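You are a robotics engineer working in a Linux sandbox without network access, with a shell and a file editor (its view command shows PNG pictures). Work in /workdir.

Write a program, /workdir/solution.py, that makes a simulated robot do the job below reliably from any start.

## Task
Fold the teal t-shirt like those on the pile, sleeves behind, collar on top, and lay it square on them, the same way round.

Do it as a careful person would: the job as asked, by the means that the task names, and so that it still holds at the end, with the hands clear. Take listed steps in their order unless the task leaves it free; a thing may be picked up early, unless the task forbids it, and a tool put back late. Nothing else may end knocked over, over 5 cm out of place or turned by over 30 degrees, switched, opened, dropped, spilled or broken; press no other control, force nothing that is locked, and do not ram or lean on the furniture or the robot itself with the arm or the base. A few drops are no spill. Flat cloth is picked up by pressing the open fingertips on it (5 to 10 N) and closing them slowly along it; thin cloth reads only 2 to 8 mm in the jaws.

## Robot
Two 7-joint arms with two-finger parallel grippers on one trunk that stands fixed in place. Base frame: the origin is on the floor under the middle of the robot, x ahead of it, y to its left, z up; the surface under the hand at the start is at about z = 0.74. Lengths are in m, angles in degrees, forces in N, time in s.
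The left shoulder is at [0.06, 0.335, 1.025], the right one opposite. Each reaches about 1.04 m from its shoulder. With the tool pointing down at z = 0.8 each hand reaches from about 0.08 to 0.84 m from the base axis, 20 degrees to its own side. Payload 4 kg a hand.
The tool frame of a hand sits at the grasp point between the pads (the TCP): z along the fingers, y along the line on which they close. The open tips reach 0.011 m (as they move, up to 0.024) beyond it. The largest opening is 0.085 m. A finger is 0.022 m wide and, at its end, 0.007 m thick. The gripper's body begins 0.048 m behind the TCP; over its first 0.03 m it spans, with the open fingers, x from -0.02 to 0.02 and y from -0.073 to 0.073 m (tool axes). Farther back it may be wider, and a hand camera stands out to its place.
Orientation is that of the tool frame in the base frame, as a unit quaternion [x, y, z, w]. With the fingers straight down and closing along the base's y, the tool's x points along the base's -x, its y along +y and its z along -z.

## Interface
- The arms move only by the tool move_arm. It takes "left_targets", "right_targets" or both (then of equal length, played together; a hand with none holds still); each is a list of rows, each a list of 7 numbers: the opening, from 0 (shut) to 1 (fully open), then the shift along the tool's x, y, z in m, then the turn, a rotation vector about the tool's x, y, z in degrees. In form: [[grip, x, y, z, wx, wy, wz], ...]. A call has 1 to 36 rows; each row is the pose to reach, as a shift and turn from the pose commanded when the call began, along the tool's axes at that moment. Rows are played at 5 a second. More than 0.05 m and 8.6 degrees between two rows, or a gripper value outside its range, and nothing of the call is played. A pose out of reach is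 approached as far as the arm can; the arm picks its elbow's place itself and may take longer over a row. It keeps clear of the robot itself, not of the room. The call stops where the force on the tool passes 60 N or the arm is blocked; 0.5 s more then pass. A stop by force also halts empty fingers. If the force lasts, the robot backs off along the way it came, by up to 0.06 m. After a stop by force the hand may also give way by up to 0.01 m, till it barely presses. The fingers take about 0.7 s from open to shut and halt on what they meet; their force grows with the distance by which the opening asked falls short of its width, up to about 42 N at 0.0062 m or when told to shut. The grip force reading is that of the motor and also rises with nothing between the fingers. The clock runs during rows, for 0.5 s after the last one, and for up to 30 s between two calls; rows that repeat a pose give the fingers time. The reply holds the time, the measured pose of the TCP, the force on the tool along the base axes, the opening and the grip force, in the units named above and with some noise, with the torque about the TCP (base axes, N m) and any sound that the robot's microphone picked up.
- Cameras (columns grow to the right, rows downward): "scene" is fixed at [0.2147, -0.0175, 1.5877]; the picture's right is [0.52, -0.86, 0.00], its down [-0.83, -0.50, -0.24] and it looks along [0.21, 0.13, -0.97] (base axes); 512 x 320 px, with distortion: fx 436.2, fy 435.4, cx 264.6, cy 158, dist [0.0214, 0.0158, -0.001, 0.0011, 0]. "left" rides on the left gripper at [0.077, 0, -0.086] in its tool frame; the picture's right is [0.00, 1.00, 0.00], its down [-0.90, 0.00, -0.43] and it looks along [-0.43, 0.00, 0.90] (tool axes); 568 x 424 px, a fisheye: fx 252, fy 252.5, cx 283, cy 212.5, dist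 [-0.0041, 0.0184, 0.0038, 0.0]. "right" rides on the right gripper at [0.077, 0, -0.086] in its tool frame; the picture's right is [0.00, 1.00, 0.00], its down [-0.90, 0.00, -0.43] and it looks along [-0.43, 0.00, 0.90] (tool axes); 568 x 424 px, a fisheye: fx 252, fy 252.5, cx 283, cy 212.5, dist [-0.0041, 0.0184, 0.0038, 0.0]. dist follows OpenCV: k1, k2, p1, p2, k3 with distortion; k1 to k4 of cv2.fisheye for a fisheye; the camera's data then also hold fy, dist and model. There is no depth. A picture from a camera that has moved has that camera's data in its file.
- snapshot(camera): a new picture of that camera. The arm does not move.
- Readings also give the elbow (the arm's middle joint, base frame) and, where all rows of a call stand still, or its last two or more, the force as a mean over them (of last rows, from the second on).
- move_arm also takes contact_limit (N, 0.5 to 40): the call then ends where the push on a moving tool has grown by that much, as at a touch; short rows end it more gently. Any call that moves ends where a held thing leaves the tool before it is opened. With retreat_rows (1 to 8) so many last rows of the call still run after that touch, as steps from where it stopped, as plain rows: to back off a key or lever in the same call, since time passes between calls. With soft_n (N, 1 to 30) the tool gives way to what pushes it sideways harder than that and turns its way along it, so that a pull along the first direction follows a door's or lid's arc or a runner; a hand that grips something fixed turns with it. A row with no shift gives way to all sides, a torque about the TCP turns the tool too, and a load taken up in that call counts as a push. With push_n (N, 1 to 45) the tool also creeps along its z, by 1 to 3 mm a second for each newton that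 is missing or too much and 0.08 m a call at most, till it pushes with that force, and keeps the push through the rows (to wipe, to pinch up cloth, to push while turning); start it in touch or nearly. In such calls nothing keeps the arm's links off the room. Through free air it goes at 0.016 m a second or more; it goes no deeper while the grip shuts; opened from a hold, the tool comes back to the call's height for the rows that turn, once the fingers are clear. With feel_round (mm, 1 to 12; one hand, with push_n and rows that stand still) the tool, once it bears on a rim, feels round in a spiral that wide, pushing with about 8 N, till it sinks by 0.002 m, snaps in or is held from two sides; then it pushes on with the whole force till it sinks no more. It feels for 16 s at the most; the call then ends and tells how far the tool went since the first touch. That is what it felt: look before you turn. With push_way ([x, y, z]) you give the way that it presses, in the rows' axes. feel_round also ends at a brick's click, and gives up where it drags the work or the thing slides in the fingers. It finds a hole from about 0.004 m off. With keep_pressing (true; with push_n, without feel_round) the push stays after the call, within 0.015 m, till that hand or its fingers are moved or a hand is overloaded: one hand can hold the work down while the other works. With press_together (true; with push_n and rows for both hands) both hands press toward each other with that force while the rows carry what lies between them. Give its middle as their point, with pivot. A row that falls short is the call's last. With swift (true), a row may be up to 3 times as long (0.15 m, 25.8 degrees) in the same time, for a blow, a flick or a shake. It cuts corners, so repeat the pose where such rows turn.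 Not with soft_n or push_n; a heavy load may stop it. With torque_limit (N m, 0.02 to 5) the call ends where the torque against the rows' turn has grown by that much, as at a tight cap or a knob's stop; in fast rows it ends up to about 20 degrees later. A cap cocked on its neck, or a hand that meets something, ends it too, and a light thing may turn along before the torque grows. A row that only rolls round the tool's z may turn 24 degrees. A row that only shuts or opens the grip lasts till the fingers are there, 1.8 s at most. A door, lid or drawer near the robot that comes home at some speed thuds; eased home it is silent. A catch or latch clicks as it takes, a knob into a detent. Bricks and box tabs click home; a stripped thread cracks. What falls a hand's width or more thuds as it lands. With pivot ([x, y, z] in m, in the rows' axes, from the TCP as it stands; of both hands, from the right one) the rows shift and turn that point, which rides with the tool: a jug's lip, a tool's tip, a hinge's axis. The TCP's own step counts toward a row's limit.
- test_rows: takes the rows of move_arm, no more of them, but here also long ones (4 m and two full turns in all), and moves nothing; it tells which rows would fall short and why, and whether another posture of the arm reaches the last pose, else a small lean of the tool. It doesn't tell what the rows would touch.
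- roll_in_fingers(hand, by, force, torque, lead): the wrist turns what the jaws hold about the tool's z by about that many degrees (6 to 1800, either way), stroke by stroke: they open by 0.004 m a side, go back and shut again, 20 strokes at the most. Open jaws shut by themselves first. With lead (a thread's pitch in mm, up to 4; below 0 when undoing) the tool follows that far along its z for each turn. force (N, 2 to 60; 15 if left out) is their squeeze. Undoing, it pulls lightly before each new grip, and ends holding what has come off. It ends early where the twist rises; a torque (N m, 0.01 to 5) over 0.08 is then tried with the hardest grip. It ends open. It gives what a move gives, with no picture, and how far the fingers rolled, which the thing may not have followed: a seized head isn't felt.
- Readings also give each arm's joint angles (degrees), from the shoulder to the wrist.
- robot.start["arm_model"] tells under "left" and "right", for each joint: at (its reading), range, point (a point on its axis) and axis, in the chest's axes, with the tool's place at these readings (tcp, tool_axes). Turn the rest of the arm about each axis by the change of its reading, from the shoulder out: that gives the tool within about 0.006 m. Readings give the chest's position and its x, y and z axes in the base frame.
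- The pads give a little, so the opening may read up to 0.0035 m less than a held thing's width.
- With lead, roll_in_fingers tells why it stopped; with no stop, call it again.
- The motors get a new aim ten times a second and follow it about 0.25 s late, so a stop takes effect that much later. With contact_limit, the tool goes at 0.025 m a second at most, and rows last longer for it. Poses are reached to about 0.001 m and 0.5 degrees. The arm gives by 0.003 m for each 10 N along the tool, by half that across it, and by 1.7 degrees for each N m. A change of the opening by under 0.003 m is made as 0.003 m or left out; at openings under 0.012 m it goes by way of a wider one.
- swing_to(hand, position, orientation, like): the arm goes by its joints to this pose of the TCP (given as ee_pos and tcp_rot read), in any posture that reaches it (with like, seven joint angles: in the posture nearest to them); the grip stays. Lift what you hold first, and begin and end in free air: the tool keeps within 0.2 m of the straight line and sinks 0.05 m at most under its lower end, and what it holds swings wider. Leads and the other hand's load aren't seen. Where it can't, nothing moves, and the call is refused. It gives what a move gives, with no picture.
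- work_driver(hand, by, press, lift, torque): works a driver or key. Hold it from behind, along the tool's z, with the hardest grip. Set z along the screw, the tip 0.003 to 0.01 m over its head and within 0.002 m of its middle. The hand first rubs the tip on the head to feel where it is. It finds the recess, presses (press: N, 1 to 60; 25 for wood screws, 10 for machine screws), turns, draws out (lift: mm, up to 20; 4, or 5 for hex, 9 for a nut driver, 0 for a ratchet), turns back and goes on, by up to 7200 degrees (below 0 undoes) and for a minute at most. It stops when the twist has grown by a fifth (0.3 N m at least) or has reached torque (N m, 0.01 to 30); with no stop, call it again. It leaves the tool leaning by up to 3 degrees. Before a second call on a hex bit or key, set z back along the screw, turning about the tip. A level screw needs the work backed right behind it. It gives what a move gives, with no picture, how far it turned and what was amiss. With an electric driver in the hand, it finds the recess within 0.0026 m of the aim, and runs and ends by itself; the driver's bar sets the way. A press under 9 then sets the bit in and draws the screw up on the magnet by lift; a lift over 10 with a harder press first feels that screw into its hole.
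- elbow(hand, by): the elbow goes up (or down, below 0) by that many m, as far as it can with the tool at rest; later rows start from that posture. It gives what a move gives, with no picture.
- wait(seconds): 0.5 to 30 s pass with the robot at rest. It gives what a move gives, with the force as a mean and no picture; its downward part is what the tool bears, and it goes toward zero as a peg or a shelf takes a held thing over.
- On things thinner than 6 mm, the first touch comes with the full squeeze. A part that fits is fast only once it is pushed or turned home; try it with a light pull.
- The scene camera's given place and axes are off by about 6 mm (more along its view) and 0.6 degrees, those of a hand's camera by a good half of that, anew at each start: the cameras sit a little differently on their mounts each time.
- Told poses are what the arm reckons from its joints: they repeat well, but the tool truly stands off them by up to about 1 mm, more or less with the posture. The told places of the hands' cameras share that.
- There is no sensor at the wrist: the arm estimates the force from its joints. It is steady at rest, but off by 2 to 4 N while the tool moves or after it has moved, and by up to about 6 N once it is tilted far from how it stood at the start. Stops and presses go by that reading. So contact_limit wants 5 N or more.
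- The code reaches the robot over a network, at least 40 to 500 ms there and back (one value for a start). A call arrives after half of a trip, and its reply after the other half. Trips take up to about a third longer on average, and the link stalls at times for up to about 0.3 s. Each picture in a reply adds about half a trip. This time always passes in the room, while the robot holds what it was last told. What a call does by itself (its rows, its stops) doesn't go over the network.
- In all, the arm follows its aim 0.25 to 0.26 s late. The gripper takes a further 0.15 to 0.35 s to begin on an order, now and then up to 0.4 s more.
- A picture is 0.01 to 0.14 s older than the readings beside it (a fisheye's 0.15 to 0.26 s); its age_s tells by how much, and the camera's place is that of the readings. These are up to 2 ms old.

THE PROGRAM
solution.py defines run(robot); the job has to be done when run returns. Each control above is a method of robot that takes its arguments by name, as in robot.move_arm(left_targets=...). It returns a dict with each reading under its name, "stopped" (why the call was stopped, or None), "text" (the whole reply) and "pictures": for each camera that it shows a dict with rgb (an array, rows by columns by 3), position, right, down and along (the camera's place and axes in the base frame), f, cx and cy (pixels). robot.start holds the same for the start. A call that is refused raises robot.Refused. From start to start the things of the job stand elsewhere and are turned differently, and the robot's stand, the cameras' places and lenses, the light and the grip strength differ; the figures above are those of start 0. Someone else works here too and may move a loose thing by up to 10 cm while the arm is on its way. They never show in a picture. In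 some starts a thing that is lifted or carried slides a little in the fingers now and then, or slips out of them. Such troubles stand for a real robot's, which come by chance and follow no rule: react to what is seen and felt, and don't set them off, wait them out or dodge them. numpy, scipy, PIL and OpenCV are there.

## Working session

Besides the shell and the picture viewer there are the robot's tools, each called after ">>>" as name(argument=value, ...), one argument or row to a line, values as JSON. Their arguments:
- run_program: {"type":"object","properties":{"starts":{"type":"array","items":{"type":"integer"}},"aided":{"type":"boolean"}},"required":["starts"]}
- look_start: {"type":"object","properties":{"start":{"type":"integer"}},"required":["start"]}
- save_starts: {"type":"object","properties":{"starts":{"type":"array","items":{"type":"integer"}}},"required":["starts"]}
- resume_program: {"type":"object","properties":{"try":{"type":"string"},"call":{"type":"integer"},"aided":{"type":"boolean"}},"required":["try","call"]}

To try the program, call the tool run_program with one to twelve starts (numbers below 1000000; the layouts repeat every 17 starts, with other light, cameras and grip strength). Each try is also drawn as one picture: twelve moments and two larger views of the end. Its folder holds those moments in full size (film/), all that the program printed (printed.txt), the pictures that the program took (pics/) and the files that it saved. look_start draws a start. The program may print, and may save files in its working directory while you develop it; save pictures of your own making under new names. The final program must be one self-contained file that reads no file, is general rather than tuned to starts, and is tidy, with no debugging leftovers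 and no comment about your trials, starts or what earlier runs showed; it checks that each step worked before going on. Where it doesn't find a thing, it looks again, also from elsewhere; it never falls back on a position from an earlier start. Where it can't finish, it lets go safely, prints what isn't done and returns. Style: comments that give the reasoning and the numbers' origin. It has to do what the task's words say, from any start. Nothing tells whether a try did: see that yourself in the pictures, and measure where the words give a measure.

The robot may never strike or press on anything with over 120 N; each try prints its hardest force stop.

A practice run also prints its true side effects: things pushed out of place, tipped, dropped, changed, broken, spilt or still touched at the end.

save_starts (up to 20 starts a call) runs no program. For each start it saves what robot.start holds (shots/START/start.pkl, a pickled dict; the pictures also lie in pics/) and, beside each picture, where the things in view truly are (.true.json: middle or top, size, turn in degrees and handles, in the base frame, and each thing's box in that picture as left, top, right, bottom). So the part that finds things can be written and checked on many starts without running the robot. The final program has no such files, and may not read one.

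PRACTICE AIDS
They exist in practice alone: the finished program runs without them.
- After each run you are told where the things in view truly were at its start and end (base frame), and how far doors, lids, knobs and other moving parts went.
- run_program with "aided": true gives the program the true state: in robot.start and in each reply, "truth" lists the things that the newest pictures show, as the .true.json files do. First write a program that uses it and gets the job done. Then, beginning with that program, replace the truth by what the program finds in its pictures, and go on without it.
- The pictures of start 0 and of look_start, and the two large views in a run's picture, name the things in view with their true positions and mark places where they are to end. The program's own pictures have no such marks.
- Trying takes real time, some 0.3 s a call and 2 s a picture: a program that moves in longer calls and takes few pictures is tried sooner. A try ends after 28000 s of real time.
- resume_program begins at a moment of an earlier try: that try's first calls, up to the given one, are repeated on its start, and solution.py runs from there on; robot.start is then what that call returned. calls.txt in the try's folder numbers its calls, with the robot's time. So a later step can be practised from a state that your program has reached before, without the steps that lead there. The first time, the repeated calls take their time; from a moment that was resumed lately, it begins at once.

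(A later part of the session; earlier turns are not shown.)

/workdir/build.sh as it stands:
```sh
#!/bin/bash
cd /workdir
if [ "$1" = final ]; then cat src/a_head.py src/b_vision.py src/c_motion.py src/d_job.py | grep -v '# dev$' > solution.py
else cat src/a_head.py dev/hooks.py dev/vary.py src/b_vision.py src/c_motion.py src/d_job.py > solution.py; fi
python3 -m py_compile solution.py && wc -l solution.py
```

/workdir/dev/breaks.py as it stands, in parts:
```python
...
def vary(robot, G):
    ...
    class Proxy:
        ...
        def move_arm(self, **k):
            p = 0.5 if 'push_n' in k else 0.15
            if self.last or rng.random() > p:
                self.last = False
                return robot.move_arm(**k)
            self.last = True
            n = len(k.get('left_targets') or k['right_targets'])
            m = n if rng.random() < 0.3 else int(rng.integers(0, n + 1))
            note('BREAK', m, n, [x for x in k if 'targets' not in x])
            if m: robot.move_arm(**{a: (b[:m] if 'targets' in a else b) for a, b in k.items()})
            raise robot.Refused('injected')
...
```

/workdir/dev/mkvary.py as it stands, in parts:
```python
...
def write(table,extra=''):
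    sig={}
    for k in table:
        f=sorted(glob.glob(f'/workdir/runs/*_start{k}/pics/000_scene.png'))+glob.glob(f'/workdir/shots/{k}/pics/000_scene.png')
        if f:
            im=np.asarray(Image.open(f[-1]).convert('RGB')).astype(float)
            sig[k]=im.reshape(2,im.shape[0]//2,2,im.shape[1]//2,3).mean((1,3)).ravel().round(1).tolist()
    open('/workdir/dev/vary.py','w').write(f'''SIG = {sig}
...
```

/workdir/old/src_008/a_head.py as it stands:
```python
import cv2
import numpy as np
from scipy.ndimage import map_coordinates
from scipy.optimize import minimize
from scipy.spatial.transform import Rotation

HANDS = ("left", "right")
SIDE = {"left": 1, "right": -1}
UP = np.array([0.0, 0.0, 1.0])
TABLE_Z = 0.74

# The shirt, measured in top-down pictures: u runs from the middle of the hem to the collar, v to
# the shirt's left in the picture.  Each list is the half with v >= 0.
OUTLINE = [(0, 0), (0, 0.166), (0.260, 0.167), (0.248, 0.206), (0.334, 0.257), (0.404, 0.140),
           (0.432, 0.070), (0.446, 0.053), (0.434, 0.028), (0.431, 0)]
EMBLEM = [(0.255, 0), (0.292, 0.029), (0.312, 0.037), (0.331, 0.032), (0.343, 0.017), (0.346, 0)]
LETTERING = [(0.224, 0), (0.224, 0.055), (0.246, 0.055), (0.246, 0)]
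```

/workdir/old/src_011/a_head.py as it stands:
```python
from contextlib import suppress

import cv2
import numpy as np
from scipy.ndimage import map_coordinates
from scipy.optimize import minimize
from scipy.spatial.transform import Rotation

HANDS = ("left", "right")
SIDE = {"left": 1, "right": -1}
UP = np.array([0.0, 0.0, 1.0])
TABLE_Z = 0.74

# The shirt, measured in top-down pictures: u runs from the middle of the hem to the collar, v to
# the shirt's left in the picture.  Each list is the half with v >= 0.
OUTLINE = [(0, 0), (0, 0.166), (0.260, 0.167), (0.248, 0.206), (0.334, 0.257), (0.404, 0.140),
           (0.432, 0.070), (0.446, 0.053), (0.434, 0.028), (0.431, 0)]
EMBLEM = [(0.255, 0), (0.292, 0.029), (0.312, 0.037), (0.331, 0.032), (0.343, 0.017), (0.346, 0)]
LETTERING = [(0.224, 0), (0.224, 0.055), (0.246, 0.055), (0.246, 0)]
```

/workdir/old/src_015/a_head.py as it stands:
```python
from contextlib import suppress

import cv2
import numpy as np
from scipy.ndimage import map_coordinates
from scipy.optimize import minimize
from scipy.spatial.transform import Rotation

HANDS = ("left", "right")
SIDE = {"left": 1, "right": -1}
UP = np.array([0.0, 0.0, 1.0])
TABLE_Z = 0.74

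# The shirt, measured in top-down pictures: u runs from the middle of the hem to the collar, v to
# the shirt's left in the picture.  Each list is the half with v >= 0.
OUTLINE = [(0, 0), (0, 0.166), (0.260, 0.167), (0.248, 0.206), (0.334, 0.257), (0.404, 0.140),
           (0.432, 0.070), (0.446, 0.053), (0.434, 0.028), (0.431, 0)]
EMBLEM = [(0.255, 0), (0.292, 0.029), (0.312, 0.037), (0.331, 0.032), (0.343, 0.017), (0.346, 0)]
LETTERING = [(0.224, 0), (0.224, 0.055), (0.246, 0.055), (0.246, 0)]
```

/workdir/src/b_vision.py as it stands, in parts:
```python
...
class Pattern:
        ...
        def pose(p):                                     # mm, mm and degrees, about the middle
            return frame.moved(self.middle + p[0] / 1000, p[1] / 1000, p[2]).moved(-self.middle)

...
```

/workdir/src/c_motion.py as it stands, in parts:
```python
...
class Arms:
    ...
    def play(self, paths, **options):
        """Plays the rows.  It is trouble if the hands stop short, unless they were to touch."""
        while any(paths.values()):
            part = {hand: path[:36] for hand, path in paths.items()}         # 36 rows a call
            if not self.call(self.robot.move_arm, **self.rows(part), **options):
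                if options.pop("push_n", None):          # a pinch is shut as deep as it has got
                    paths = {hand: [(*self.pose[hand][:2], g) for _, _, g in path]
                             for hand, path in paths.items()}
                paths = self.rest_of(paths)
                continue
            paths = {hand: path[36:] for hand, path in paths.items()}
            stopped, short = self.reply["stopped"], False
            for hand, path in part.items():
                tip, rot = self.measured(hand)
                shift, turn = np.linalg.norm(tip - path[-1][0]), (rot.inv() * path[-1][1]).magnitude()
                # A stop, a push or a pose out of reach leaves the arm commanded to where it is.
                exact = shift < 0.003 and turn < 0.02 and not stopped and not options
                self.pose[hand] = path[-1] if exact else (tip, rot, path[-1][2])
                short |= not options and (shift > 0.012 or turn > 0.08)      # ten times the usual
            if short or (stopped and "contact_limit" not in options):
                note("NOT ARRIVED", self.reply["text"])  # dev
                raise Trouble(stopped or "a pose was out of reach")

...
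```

View /tmp/c.png

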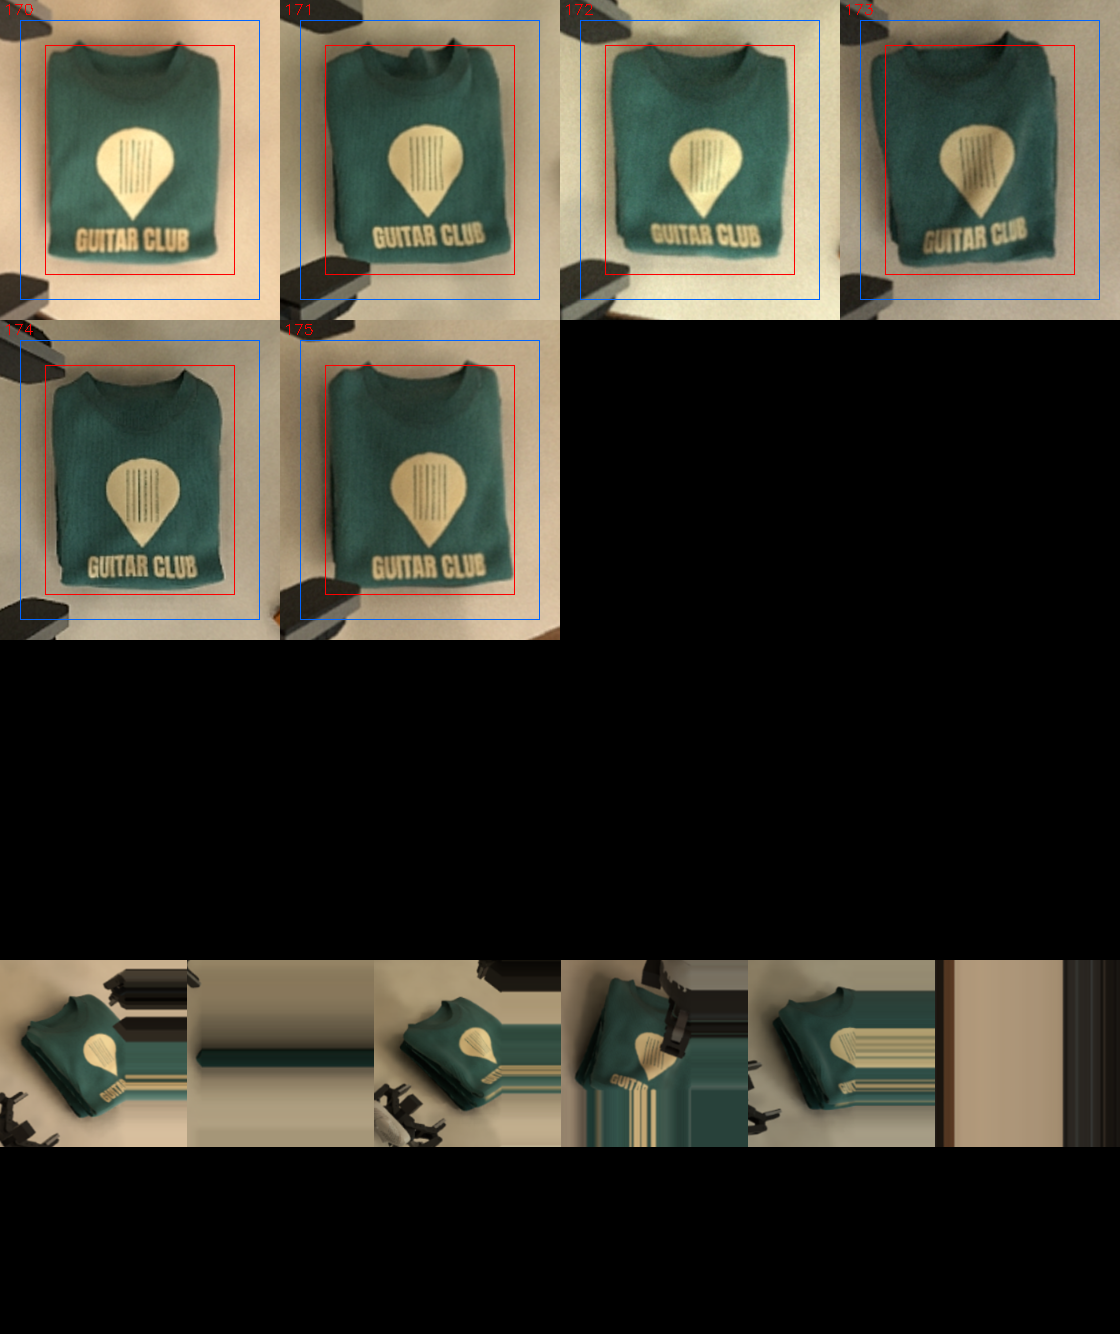

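```bash
cd /workdir; python3 - <<'EOF'
p='src/c_motion.py'; s=open(p).read()
old='''                if options.pop("push_n", None):          # a pinch is shut as deep as it has got
                    paths = {hand: [(*self.pose[hand][:2], g) for _, _, g in path]
                             for hand, path in paths.items()}
'''
new='''                if "push_n" in options:                  # a pinch goes on from as deep as it got
                    paths = {hand: [(*self.pose[hand][:2], g) for _, _, g in path]
                             for hand, path in paths.items()}
                    if not any(self.pose[hand][2] for hand in paths):
                        options = {}                     # shut jaws need no more push
'''
assert old in s
open(p,'w').write(s.replace(old,new))
EOF
sed -i "s/p = 0.5 if 'push_n' in k else 0.15/p = 1.0 if 'push_n' in k else 0.05/; s/m = n if rng.random() < 0.3 else/m = n if rng.random() < 0.2 else 0 if rng.random() < 0.25 else/" dev/breaks.py
cd dev; python3 -c "import mkvary; mkvary.write({}, open('breaks.py').read())"; cd ..; ./build.sh
```

```text
904 solution.py
```

>>> run_program(
  starts=[176,177,178,179],
)

```text
start 176: the program ran to its end; ended at 143 s after 67 calls; force stops 0; side effects: none; picture: runs/024_start176/film.png
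truly, at the start (base frame, m): teal t-shirt middle [0.504, -0.009, 0.742], its own corners (two of the hem, then the upper outer ends) [[0.278, 0.165, 0.742], [0.267, -0.167, 0.742], [0.61, -0.265, 0.743], [0.627, 0.239, 0.743]], the middle of its top edge [0.707, -0.016, 0.742], 100% lying open; folded teal t-shirt middle [0.475, -0.461, 0.771], turned -71.0 degrees; folded teal t-shirt middle [0.483, -0.451, 0.75], turned -73.0 degrees
truly, at the end (base frame, m): teal t-shirt middle [0.467, -0.46, 0.797], its own corners (two of the hem, then the upper outer ends) [[0.528, -0.414, 0.788], [0.554, -0.456, 0.786], [0.52, -0.418, 0.797], [0.537, -0.497, 0.806]], the middle of its top edge [0.575, -0.423, 0.783], 27% lying open; folded teal t-shirt middle [0.483, -0.451, 0.75], turned -73.0 degrees; folded teal t-shirt middle [0.475, -0.461, 0.771], turned -71.0 degrees; duster middle [0.36, -0.709, 0.761], its own corners [[0.444, -0.645, 0.746], [0.436, -0.734, 0.741], [0.361, -0.795, 0.741], [0.356, -0.646, 0.768]], 24% lying open
Done: the shirt lies folded on the pile.

start 177: the program ran to its end; ended at 139 s after 65 calls; force stops 0; side effects: none; picture: runs/024_start177/film.png
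truly, at the start (base frame, m): teal t-shirt middle [0.483, 0.043, 0.742], its own corners (two of the hem, then the upper outer ends) [[0.248, 0.204, 0.742], [0.255, -0.128, 0.742], [0.604, -0.206, 0.743], [0.592, 0.298, 0.743]], the middle of its top edge [0.686, 0.048, 0.742], 100% lying open; folded teal t-shirt middle [0.414, -0.462, 0.771], turned -102.0 degrees; folded teal t-shirt middle [0.423, -0.464, 0.75], turned -104.0 degrees
truly, at the end (base frame, m): teal t-shirt middle [0.406, -0.457, 0.797], its own corners (two of the hem, then the upper outer ends) [[0.482, -0.458, 0.792], [0.472, -0.5, 0.786], [0.479, -0.406, 0.8], [0.456, -0.501, 0.793]], the middle of its top edge [0.523, -0.477, 0.783], 27% lying open; folded teal t-shirt middle [0.423, -0.464, 0.75], turned -104.0 degrees; folded teal t-shirt middle [0.413, -0.462, 0.771], turned -102.0 degrees; duster middle [0.36, -0.709, 0.761], its own corners [[0.444, -0.645, 0.746], [0.436, -0.734, 0.741], [0.361, -0.795, 0.741], [0.356, -0.646, 0.768]], 24% lying open
Done: the shirt lies folded on the pile.

start 178: the program ran to its end; ended at 152 s after 68 calls; force stops 0; side effects: none; picture: runs/024_start178/film.png
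truly, at the start (base frame, m): teal t-shirt middle [0.466, 0.043, 0.742], its own corners (two of the hem, then the upper outer ends) [[0.211, 0.172, 0.742], [0.263, -0.157, 0.742], [0.617, -0.188, 0.743], [0.54, 0.31, 0.743]], the middle of its top edge [0.666, 0.075, 0.742], 100% lying open; folded teal t-shirt middle [0.439, -0.426, 0.771], turned -88.0 degrees; folded teal t-shirt middle [0.449, -0.421, 0.75], turned -90.0 degrees
truly, at the end (base frame, m): teal t-shirt middle [0.431, -0.424, 0.799], its own corners (two of the hem, then the upper outer ends) [[0.502, -0.399, 0.795], [0.506, -0.425, 0.793], [0.476, -0.401, 0.79], [0.478, -0.486, 0.803]], the middle of its top edge [0.547, -0.418, 0.783], 25% lying open; folded teal t-shirt middle [0.449, -0.421, 0.75], turned -90.0 degrees; folded teal t-shirt middle [0.439, -0.426, 0.771], turned -88.0 degrees; duster middle [0.36, -0.709, 0.761], its own corners [[0.444, -0.645, 0.746], [0.436, -0.734, 0.741], [0.361, -0.795, 0.741], [0.356, -0.646, 0.768]], 24% lying open
Done: the shirt lies folded on the pile.

start 179: the program ran to its end; ended at 150 s after 68 calls; force stops 0; side effects: none; picture: runs/024_start179/film.png
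truly, at the start (base frame, m): teal t-shirt middle [0.479, 0.048, 0.742], its own corners (two of the hem, then the upper outer ends) [[0.215, 0.155, 0.742], [0.293, -0.168, 0.742], [0.649, -0.171, 0.743], [0.531, 0.32, 0.743]], the middle of its top edge [0.676, 0.095, 0.742], 100% lying open; folded teal t-shirt middle [0.362, -0.436, 0.771], turned -75.0 degrees; folded teal t-shirt middle [0.371, -0.424, 0.75], turned -77.0 degrees
truly, at the end (base frame, m): teal t-shirt middle [0.364, -0.438, 0.798], its own corners (two of the hem, then the upper outer ends) [[0.441, -0.37, 0.79], [0.439, -0.413, 0.802], [0.404, -0.403, 0.798], [0.417, -0.481, 0.802]], the middle of its top edge [0.47, -0.413, 0.782], 26% lying open; folded teal t-shirt middle [0.371, -0.424, 0.75], turned -77.0 degrees; folded teal t-shirt middle [0.361, -0.436, 0.771], turned -75.0 degrees; duster middle [0.36, -0.709, 0.761], its own corners [[0.444, -0.645, 0.746], [0.436, -0.734, 0.741], [0.361, -0.795, 0.741], [0.356, -0.646, 0.768]], 24% lying open
Done: the shirt lies folded on the pile.
```

```bash
cd /workdir; for d in runs/024_*; do echo $d; grep -hE "BREAK|REST|PINCH|CHECK" $d/log.txt | tr '\n' ';' | cut -c1-1200; echo; done; python3 /tmp/judge2.py 024; ./build.sh final; cp solution.py old/final_b.py; md5sum solution.py; python3 -m pyflakes solution.py 2>/dev/null; awk 'length>106' solution.py; grep -nE "note|vary|inspect|dev" solution.py
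```

```text
runs/024_start176
BREAK 3 11 ['push_n'];REST 0 11 0.0008;PINCH [(0.0047, 11.0), (0.0043, 6.0)];BREAK 0 17 [];REST 0 17 0.0304;BREAK 10 11 ['push_n'];REST 8 11 0.0;PINCH [(0.0031, 43.2), (0.0059, 11.0)];BREAK 15 15 [];REST 14 15 0.0123;BREAK 5 11 ['push_n'];REST 4 11 0.0006;PINCH [(0.0082, 14.3), (0.0066, 15.8)];CHECK 0.0123 (0.687, 0.786) 0.0;

runs/024_start177
BREAK 11 11 ['push_n'];REST 8 11 0.0;PINCH [(0.0056, 6.4), (0.0053, 4.3)];BREAK 11 11 ['push_n'];REST 8 11 0.0;PINCH [(0.0048, 7.7), (0.0048, 5.4)];BREAK 1 15 [];REST 0 15 0.0177;BREAK 0 11 ['push_n'];REST 0 11 0.0003;PINCH [(0.0068, 26.4), (0.0065, 21.6)];CHECK 0.0131 (0.602, 0.788) 0.0;

runs/024_start178
BREAK swing;BREAK 0 11 ['push_n'];REST 0 11 0.0006;PINCH [(0.0048, 4.4), (0.0048, 5.6)];BREAK 3 5 [];REST 2 5 0.0079;BREAK 0 11 ['push_n'];REST 0 11 0.0003;PINCH [(0.0045, 6.7), (0.0036, 35.0)];BREAK 5 5 [];REST 3 5 0.0058;BREAK 8 11 ['push_n'];REST 7 11 0.0011;PINCH [(0.0087, 14.9), (0.0072, 31.6)];CHECK 0.004 (0.683, 0.809) 0.0;

runs/024_start179
BREAK swing;BREAK swing;BREAK 7 11 ['push_n'];REST 6 11 0.0021;PINCH [(0.0051, 3.9), (0.0054, 3.8)];BREAK 9 11 ['push_n'];REST 8 11 0.0;PINCH [(0.0048, 4.7), (0.0048, 7.9)];BREAK 0 8 [];REST 0 8 0.036;BREAK 0 11 ['push_n'];REST 0 11 0.0;PINCH [(0.0082, 10.4), (0.0068, 25.5)];CHECK 0.0087 (0.725, 0.818) 0.0;

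176 edges beyond the pile (far near left right) [ 1 -9 -4 -7] size 221 178
177 edges beyond the pile (far near left right) [ 8 -1  9 -5] size 236 193
178 edges beyond the pile (far near left right) [-2 -3 -8 -7] size 224 174
179 edges beyond the pile (far near left right) [  7 -17  -9  -3] size 219 177
784 solution.py
63846e3b1e0687a874650d54af049de2  solution.py
```

>>> run_program(
  starts=[180,181,182,183,184,185,186,187,188,189,190,191],
)

```text
start 180: the program ran to its end; ended at 122 s after 53 calls; force stops 0; side effects: none; picture: runs/025_start180/film.png
truly, at the start (base frame, m): teal t-shirt middle [0.468, 0.082, 0.742], its own corners (two of the hem, then the upper outer ends) [[0.22, 0.223, 0.742], [0.255, -0.108, 0.742], [0.609, -0.157, 0.743], [0.556, 0.345, 0.743]], the middle of its top edge [0.67, 0.103, 0.742], 100% lying open; folded teal t-shirt middle [0.507, -0.373, 0.771], turned -88.0 degrees; folded teal t-shirt middle [0.518, -0.367, 0.75], turned -90.0 degrees
truly, at the end (base frame, m): teal t-shirt middle [0.505, -0.37, 0.797], its own corners (two of the hem, then the upper outer ends) [[0.595, -0.332, 0.788], [0.6, -0.375, 0.786], [0.542, -0.365, 0.799], [0.553, -0.424, 0.802]], the middle of its top edge [0.613, -0.367, 0.783], 25% lying open; folded teal t-shirt middle [0.507, -0.373, 0.771], turned -88.0 degrees; folded teal t-shirt middle [0.518, -0.367, 0.75], turned -90.0 degrees; duster middle [0.36, -0.659, 0.761], its own corners [[0.444, -0.595, 0.746], [0.436, -0.684, 0.741], [0.361, -0.745, 0.741], [0.356, -0.596, 0.768]], 24% lying open
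Done: the shirt lies folded on the pile.

start 181: the program ran to its end; ended at 122 s after 53 calls; force stops 0; side effects: none; picture: runs/025_start181/film.png
truly, at the start (base frame, m): teal t-shirt middle [0.512, 0.011, 0.742], its own corners (two of the hem, then the upper outer ends) [[0.235, 0.078, 0.742], [0.36, -0.23, 0.742], [0.713, -0.179, 0.743], [0.523, 0.288, 0.743]], the middle of its top edge [0.7, 0.088, 0.742], 100% lying open; folded teal t-shirt middle [0.427, -0.363, 0.771], turned -116.0 degrees; folded teal t-shirt middle [0.436, -0.359, 0.75], turned -119.0 degrees
truly, at the end (base frame, m): teal t-shirt middle [0.431, -0.363, 0.796], its own corners (two of the hem, then the upper outer ends) [[0.519, -0.378, 0.79], [0.509, -0.436, 0.79], [0.492, -0.348, 0.793], [0.447, -0.436, 0.807]], the middle of its top edge [0.527, -0.409, 0.785], 26% lying open; folded teal t-shirt middle [0.427, -0.363, 0.771], turned -116.0 degrees; folded teal t-shirt middle [0.436, -0.359, 0.75], turned -119.0 degrees; duster middle [0.36, -0.709, 0.761], its own corners [[0.443, -0.645, 0.746], [0.435, -0.734, 0.741], [0.361, -0.795, 0.741], [0.356, -0.646, 0.768]], 24% lying open
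Done: the shirt lies folded on the pile.

start 182: the program ran to its end; ended at 139 s after 53 calls; force stops 0; side effects: none; picture: runs/025_start182/film.png
truly, at the start (base frame, m): teal t-shirt middle [0.496, -0.025, 0.742], its own corners (two of the hem, then the upper outer ends) [[0.256, 0.129, 0.742], [0.274, -0.204, 0.742], [0.624, -0.271, 0.743], [0.597, 0.233, 0.743]], the middle of its top edge [0.699, -0.015, 0.742], 100% lying open; folded teal t-shirt middle [0.417, -0.383, 0.771], turned -122.0 degrees; folded teal t-shirt middle [0.425, -0.38, 0.75], turned -125.0 degrees
truly, at the end (base frame, m): teal t-shirt middle [0.413, -0.384, 0.797], its own corners (two of the hem, then the upper outer ends) [[0.502, -0.426, 0.789], [0.479, -0.467, 0.79], [0.443, -0.402, 0.796], [0.417, -0.452, 0.804]], the middle of its top edge [0.501, -0.45, 0.783], 26% lying open; folded teal t-shirt middle [0.417, -0.383, 0.771], turned -122.0 degrees; folded teal t-shirt middle [0.425, -0.38, 0.75], turned -125.0 degrees; duster middle [0.36, -0.709, 0.761], its own corners [[0.444, -0.645, 0.746], [0.436, -0.734, 0.741], [0.361, -0.795, 0.741], [0.356, -0.646, 0.768]], 24% lying open
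Done: the shirt lies folded on the pile.

start 183: the program ran to its end; ended at 127 s after 53 calls; force stops 0; side effects: none; picture: runs/025_start183/film.png
truly, at the start (base frame, m): teal t-shirt middle [0.531, 0.103, 0.742], its own corners (two of the hem, then the upper outer ends) [[0.281, 0.239, 0.742], [0.322, -0.091, 0.742], [0.676, -0.133, 0.743], [0.613, 0.367, 0.743]], the middle of its top edge [0.732, 0.128, 0.742], 100% lying open; folded teal t-shirt middle [0.457, -0.33, 0.771], turned -59.0 degrees; folded teal t-shirt middle [0.463, -0.325, 0.75], turned -62.0 degrees
truly, at the end (base frame, m): teal t-shirt middle [0.461, -0.329, 0.797], its own corners (two of the hem, then the upper outer ends) [[0.526, -0.239, 0.793], [0.53, -0.297, 0.796], [0.468, -0.261, 0.805], [0.523, -0.344, 0.807]], the middle of its top edge [0.557, -0.28, 0.783], 26% lying open; folded teal t-shirt middle [0.457, -0.33, 0.771], turned -59.0 degrees; folded teal t-shirt middle [0.463, -0.325, 0.75], turned -62.0 degrees; duster middle [0.41, -0.659, 0.761], its own corners [[0.493, -0.595, 0.746], [0.485, -0.684, 0.741], [0.411, -0.745, 0.741], [0.406, -0.596, 0.768]], 24% lying open
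Done: the shirt lies folded on the pile.

start 184: the program ran to its end; ended at 132 s after 53 calls; force stops 0; side effects: none; picture: runs/025_start184/film.png
truly, at the start (base frame, m): teal t-shirt middle [0.5, 0.013, 0.742], its own corners (two of the hem, then the upper outer ends) [[0.277, 0.191, 0.742], [0.26, -0.142, 0.742], [0.602, -0.245, 0.743], [0.627, 0.259, 0.743]], the middle of its top edge [0.703, 0.002, 0.742], 100% lying open; folded teal t-shirt middle [0.449, -0.392, 0.771], turned -59.0 degrees; folded teal t-shirt middle [0.454, -0.387, 0.75], turned -62.0 degrees
truly, at the end (base frame, m): teal t-shirt middle [0.451, -0.39, 0.797], its own corners (two of the hem, then the upper outer ends) [[0.511, -0.304, 0.786], [0.536, -0.37, 0.787], [0.452, -0.318, 0.801], [0.507, -0.408, 0.8]], the middle of its top edge [0.544, -0.335, 0.783], 25% lying open; folded teal t-shirt middle [0.449, -0.392, 0.771], turned -59.0 degrees; folded teal t-shirt middle [0.454, -0.387, 0.75], turned -62.0 degrees; duster middle [0.36, -0.709, 0.761], its own corners [[0.443, -0.645, 0.746], [0.435, -0.734, 0.741], [0.361, -0.795, 0.741], [0.356, -0.646, 0.768]], 24% lying open
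Done: the shirt lies folded on the pile.

start 185: the program ran to its end; ended at 127 s after 53 calls; force stops 0; side effects: none; picture: runs/025_start185/film.png
truly, at the start (base frame, m): teal t-shirt middle [0.523, -0.046, 0.742], its own corners (two of the hem, then the upper outer ends) [[0.275, 0.094, 0.742], [0.311, -0.237, 0.742], [0.665, -0.284, 0.743], [0.609, 0.217, 0.743]], the middle of its top edge [0.725, -0.024, 0.742], 100% lying open; folded teal t-shirt middle [0.444, -0.349, 0.771], turned -91.0 degrees; folded teal t-shirt middle [0.454, -0.347, 0.75], turned -93.0 degrees
truly, at the end (base frame, m): teal t-shirt middle [0.443, -0.349, 0.797], its own corners (two of the hem, then the upper outer ends) [[0.535, -0.331, 0.789], [0.542, -0.372, 0.789], [0.49, -0.314, 0.793], [0.48, -0.412, 0.805]], the middle of its top edge [0.552, -0.356, 0.783], 25% lying open; folded teal t-shirt middle [0.444, -0.349, 0.771], turned -91.0 degrees; folded teal t-shirt middle [0.454, -0.347, 0.75], turned -93.0 degrees; duster middle [0.36, -0.709, 0.761], its own corners [[0.444, -0.645, 0.746], [0.436, -0.734, 0.741], [0.361, -0.795, 0.741], [0.356, -0.646, 0.768]], 24% lying open
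Done: the shirt lies folded on the pile.

start 186: the program ran to its end; ended at 143 s after 53 calls; force stops 0; side effects: none; picture: runs/025_start186/film.png
truly, at the start (base frame, m): teal t-shirt middle [0.504, 0.066, 0.742], its own corners (two of the hem, then the upper outer ends) [[0.269, 0.228, 0.742], [0.276, -0.105, 0.742], [0.624, -0.183, 0.743], [0.613, 0.321, 0.743]], the middle of its top edge [0.707, 0.071, 0.742], 100% lying open; folded teal t-shirt middle [0.389, -0.361, 0.771], turned -92.0 degrees; folded teal t-shirt middle [0.399, -0.361, 0.75], turned -95.0 degrees
truly, at the end (base frame, m): teal t-shirt middle [0.384, -0.355, 0.798], its own corners (two of the hem, then the upper outer ends) [[0.485, -0.322, 0.786], [0.444, -0.37, 0.798], [0.434, -0.29, 0.811], [0.436, -0.372, 0.802]], the middle of its top edge [0.499, -0.361, 0.788], 25% lying open; folded teal t-shirt middle [0.389, -0.361, 0.771], turned -92.0 degrees; folded teal t-shirt middle [0.399, -0.361, 0.75], turned -95.0 degrees; duster middle [0.36, -0.709, 0.761], its own corners [[0.444, -0.645, 0.746], [0.436, -0.734, 0.741], [0.361, -0.795, 0.741], [0.356, -0.646, 0.768]], 24% lying open
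Done: the shirt lies folded on the pile.

start 187: the program ran to its end; ended at 133 s after 53 calls; force stops 0; side effects: none; picture: runs/025_start187/film.png
truly, at the start (base frame, m): teal t-shirt middle [0.493, -0.006, 0.742], its own corners (two of the hem, then the upper outer ends) [[0.247, 0.138, 0.742], [0.278, -0.193, 0.742], [0.63, -0.247, 0.743], [0.584, 0.255, 0.743]], the middle of its top edge [0.695, 0.012, 0.742], 100% lying open; folded teal t-shirt middle [0.411, -0.357, 0.771], turned -62.0 degrees; folded teal t-shirt middle [0.418, -0.352, 0.75], turned -65.0 degrees
truly, at the end (base frame, m): teal t-shirt middle [0.404, -0.355, 0.796], its own corners (two of the hem, then the upper outer ends) [[0.449, -0.314, 0.785], [0.483, -0.322, 0.791], [0.438, -0.318, 0.788], [0.478, -0.39, 0.802]], the middle of its top edge [0.503, -0.299, 0.783], 27% lying open; folded teal t-shirt middle [0.411, -0.357, 0.771], turned -62.0 degrees; folded teal t-shirt middle [0.418, -0.352, 0.75], turned -65.0 degrees; duster middle [0.36, -0.709, 0.761], its own corners [[0.444, -0.645, 0.746], [0.436, -0.734, 0.741], [0.361, -0.795, 0.741], [0.356, -0.646, 0.768]], 24% lying open
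Done: the shirt lies folded on the pile.

start 188: the program ran to its end; ended at 135 s after 53 calls; force stops 0; side effects: none; picture: runs/025_start188/film.png
truly, at the start (base frame, m): teal t-shirt middle [0.524, 0.147, 0.742], its own corners (two of the hem, then the upper outer ends) [[0.289, 0.309, 0.742], [0.296, -0.024, 0.742], [0.644, -0.103, 0.743], [0.634, 0.402, 0.743]], the middle of its top edge [0.727, 0.151, 0.742], 100% lying open; folded teal t-shirt middle [0.495, -0.373, 0.771], turned -105.0 degrees; folded teal t-shirt middle [0.504, -0.373, 0.75], turned -107.0 degrees
truly, at the end (base frame, m): teal t-shirt middle [0.496, -0.372, 0.796], its own corners (two of the hem, then the upper outer ends) [[0.589, -0.375, 0.792], [0.593, -0.422, 0.789], [0.531, -0.38, 0.792], [0.52, -0.433, 0.804]], the middle of its top edge [0.602, -0.402, 0.785], 26% lying open; folded teal t-shirt middle [0.495, -0.373, 0.771], turned -105.0 degrees; folded teal t-shirt middle [0.504, -0.373, 0.75], turned -107.0 degrees; duster middle [0.36, -0.609, 0.761], its own corners [[0.443, -0.545, 0.746], [0.435, -0.634, 0.741], [0.361, -0.695, 0.741], [0.356, -0.546, 0.768]], 24% lying open
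Done: the shirt lies folded on the pile.

start 189: the program ran to its end; ended at 145 s after 53 calls; force stops 0; side effects: none; picture: runs/025_start189/film.png
truly, at the start (base frame, m): teal t-shirt middle [0.509, 0.065, 0.742], its own corners (two of the hem, then the upper outer ends) [[0.288, 0.245, 0.742], [0.268, -0.087, 0.742], [0.608, -0.194, 0.743], [0.639, 0.309, 0.743]], the middle of its top edge [0.712, 0.052, 0.742], 100% lying open; folded teal t-shirt middle [0.401, -0.438, 0.771], turned -80.0 degrees; folded teal t-shirt middle [0.412, -0.426, 0.75], turned -83.0 degrees
truly, at the end (base frame, m): teal t-shirt middle [0.395, -0.431, 0.798], its own corners (two of the hem, then the upper outer ends) [[0.457, -0.405, 0.786], [0.492, -0.456, 0.786], [0.436, -0.363, 0.809], [0.456, -0.474, 0.801]], the middle of its top edge [0.502, -0.411, 0.783], 26% lying open; folded teal t-shirt middle [0.401, -0.438, 0.771], turned -80.0 degrees; folded teal t-shirt middle [0.412, -0.426, 0.75], turned -83.0 degrees; duster middle [0.36, -0.709, 0.761], its own corners [[0.444, -0.645, 0.746], [0.436, -0.734, 0.741], [0.361, -0.795, 0.741], [0.356, -0.646, 0.768]], 24% lying open
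Done: the shirt lies folded on the pile.

start 190: the program ran to its end; ended at 144 s after 53 calls; force stops 0; side effects: none; picture: runs/025_start190/film.png
truly, at the start (base frame, m): teal t-shirt middle [0.499, 0.022, 0.742], its own corners (two of the hem, then the upper outer ends) [[0.282, 0.207, 0.742], [0.255, -0.124, 0.742], [0.593, -0.238, 0.743], [0.632, 0.264, 0.742]], the middle of its top edge [0.701, 0.006, 0.742], 100% lying open; folded teal t-shirt middle [0.429, -0.441, 0.771], turned -93.0 degrees; folded teal t-shirt middle [0.439, -0.441, 0.75], turned -96.0 degrees
truly, at the end (base frame, m): teal t-shirt middle [0.428, -0.438, 0.796], its own corners (two of the hem, then the upper outer ends) [[0.516, -0.411, 0.786], [0.525, -0.474, 0.798], [0.467, -0.38, 0.798], [0.476, -0.432, 0.794]], the middle of its top edge [0.539, -0.447, 0.785], 26% lying open; folded teal t-shirt middle [0.429, -0.441, 0.771], turned -93.0 degrees; folded teal t-shirt middle [0.439, -0.441, 0.75], turned -96.0 degrees; duster middle [0.36, -0.709, 0.761], its own corners [[0.443, -0.645, 0.746], [0.435, -0.734, 0.741], [0.361, -0.795, 0.741], [0.356, -0.646, 0.768]], 24% lying open
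Done: the shirt lies folded on the pile.

start 191: the program ran to its end; ended at 152 s after 53 calls; force stops 0; side effects: none; picture: runs/025_start191/film.png
truly, at the start (base frame, m): teal t-shirt middle [0.535, 0.048, 0.742], its own corners (two of the hem, then the upper outer ends) [[0.252, 0.089, 0.742], [0.406, -0.206, 0.742], [0.752, -0.123, 0.743], [0.52, 0.325, 0.743]], the middle of its top edge [0.715, 0.141, 0.742], 100% lying open; folded teal t-shirt middle [0.436, -0.436, 0.771], turned -78.0 degrees; folded teal t-shirt middle [0.446, -0.424, 0.75], turned -80.0 degrees
truly, at the end (base frame, m): teal t-shirt middle [0.438, -0.435, 0.797], its own corners (two of the hem, then the upper outer ends) [[0.506, -0.401, 0.804], [0.54, -0.437, 0.796], [0.486, -0.418, 0.798], [0.516, -0.457, 0.807]], the middle of its top edge [0.541, -0.418, 0.785], 26% lying open; folded teal t-shirt middle [0.436, -0.436, 0.771], turned -78.0 degrees; folded teal t-shirt middle [0.446, -0.424, 0.75], turned -80.0 degrees; duster middle [0.36, -0.709, 0.761], its own corners [[0.443, -0.645, 0.746], [0.435, -0.734, 0.741], [0.361, -0.795, 0.741], [0.356, -0.646, 0.768]], 24% lying open
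Done: the shirt lies folded on the pile.
```

```bash
cd /workdir; python3 dev/judge.py 025
```

```text
180 edges beyond the pile (far near left right) [  5 -11  -4  -3] size 223 182
181 edges beyond the pile (far near left right) [  9 -18  -4   1] size 220 186
182 edges beyond the pile (far near left right) [  0 -12 -10   0] size 217 179
183 edges beyond the pile (far near left right) [ 10 -16  -7   1] size 223 183
184 edges beyond the pile (far near left right) [  5 -14  -3  -7] size 220 179
185 edges beyond the pile (far near left right) [  1 -13 -14  -2] size 217 173
186 edges beyond the pile (far near left right) [ -3  -6  -5 -16] size 220 168
187 edges beyond the pile (far near left right) [ 1  0  1 -8] size 230 182
188 edges beyond the pile (far near left right) [  7 -12  -6  -5] size 224 178
189 edges beyond the pile (far near left right) [ -5   3   2 -12] size 227 179
190 edges beyond the pile (far near left right) [ 12 -11  -5  -4] size 230 180
191 edges beyond the pile (far near left right) [  6 -17  -4  -2] size 218 183
```

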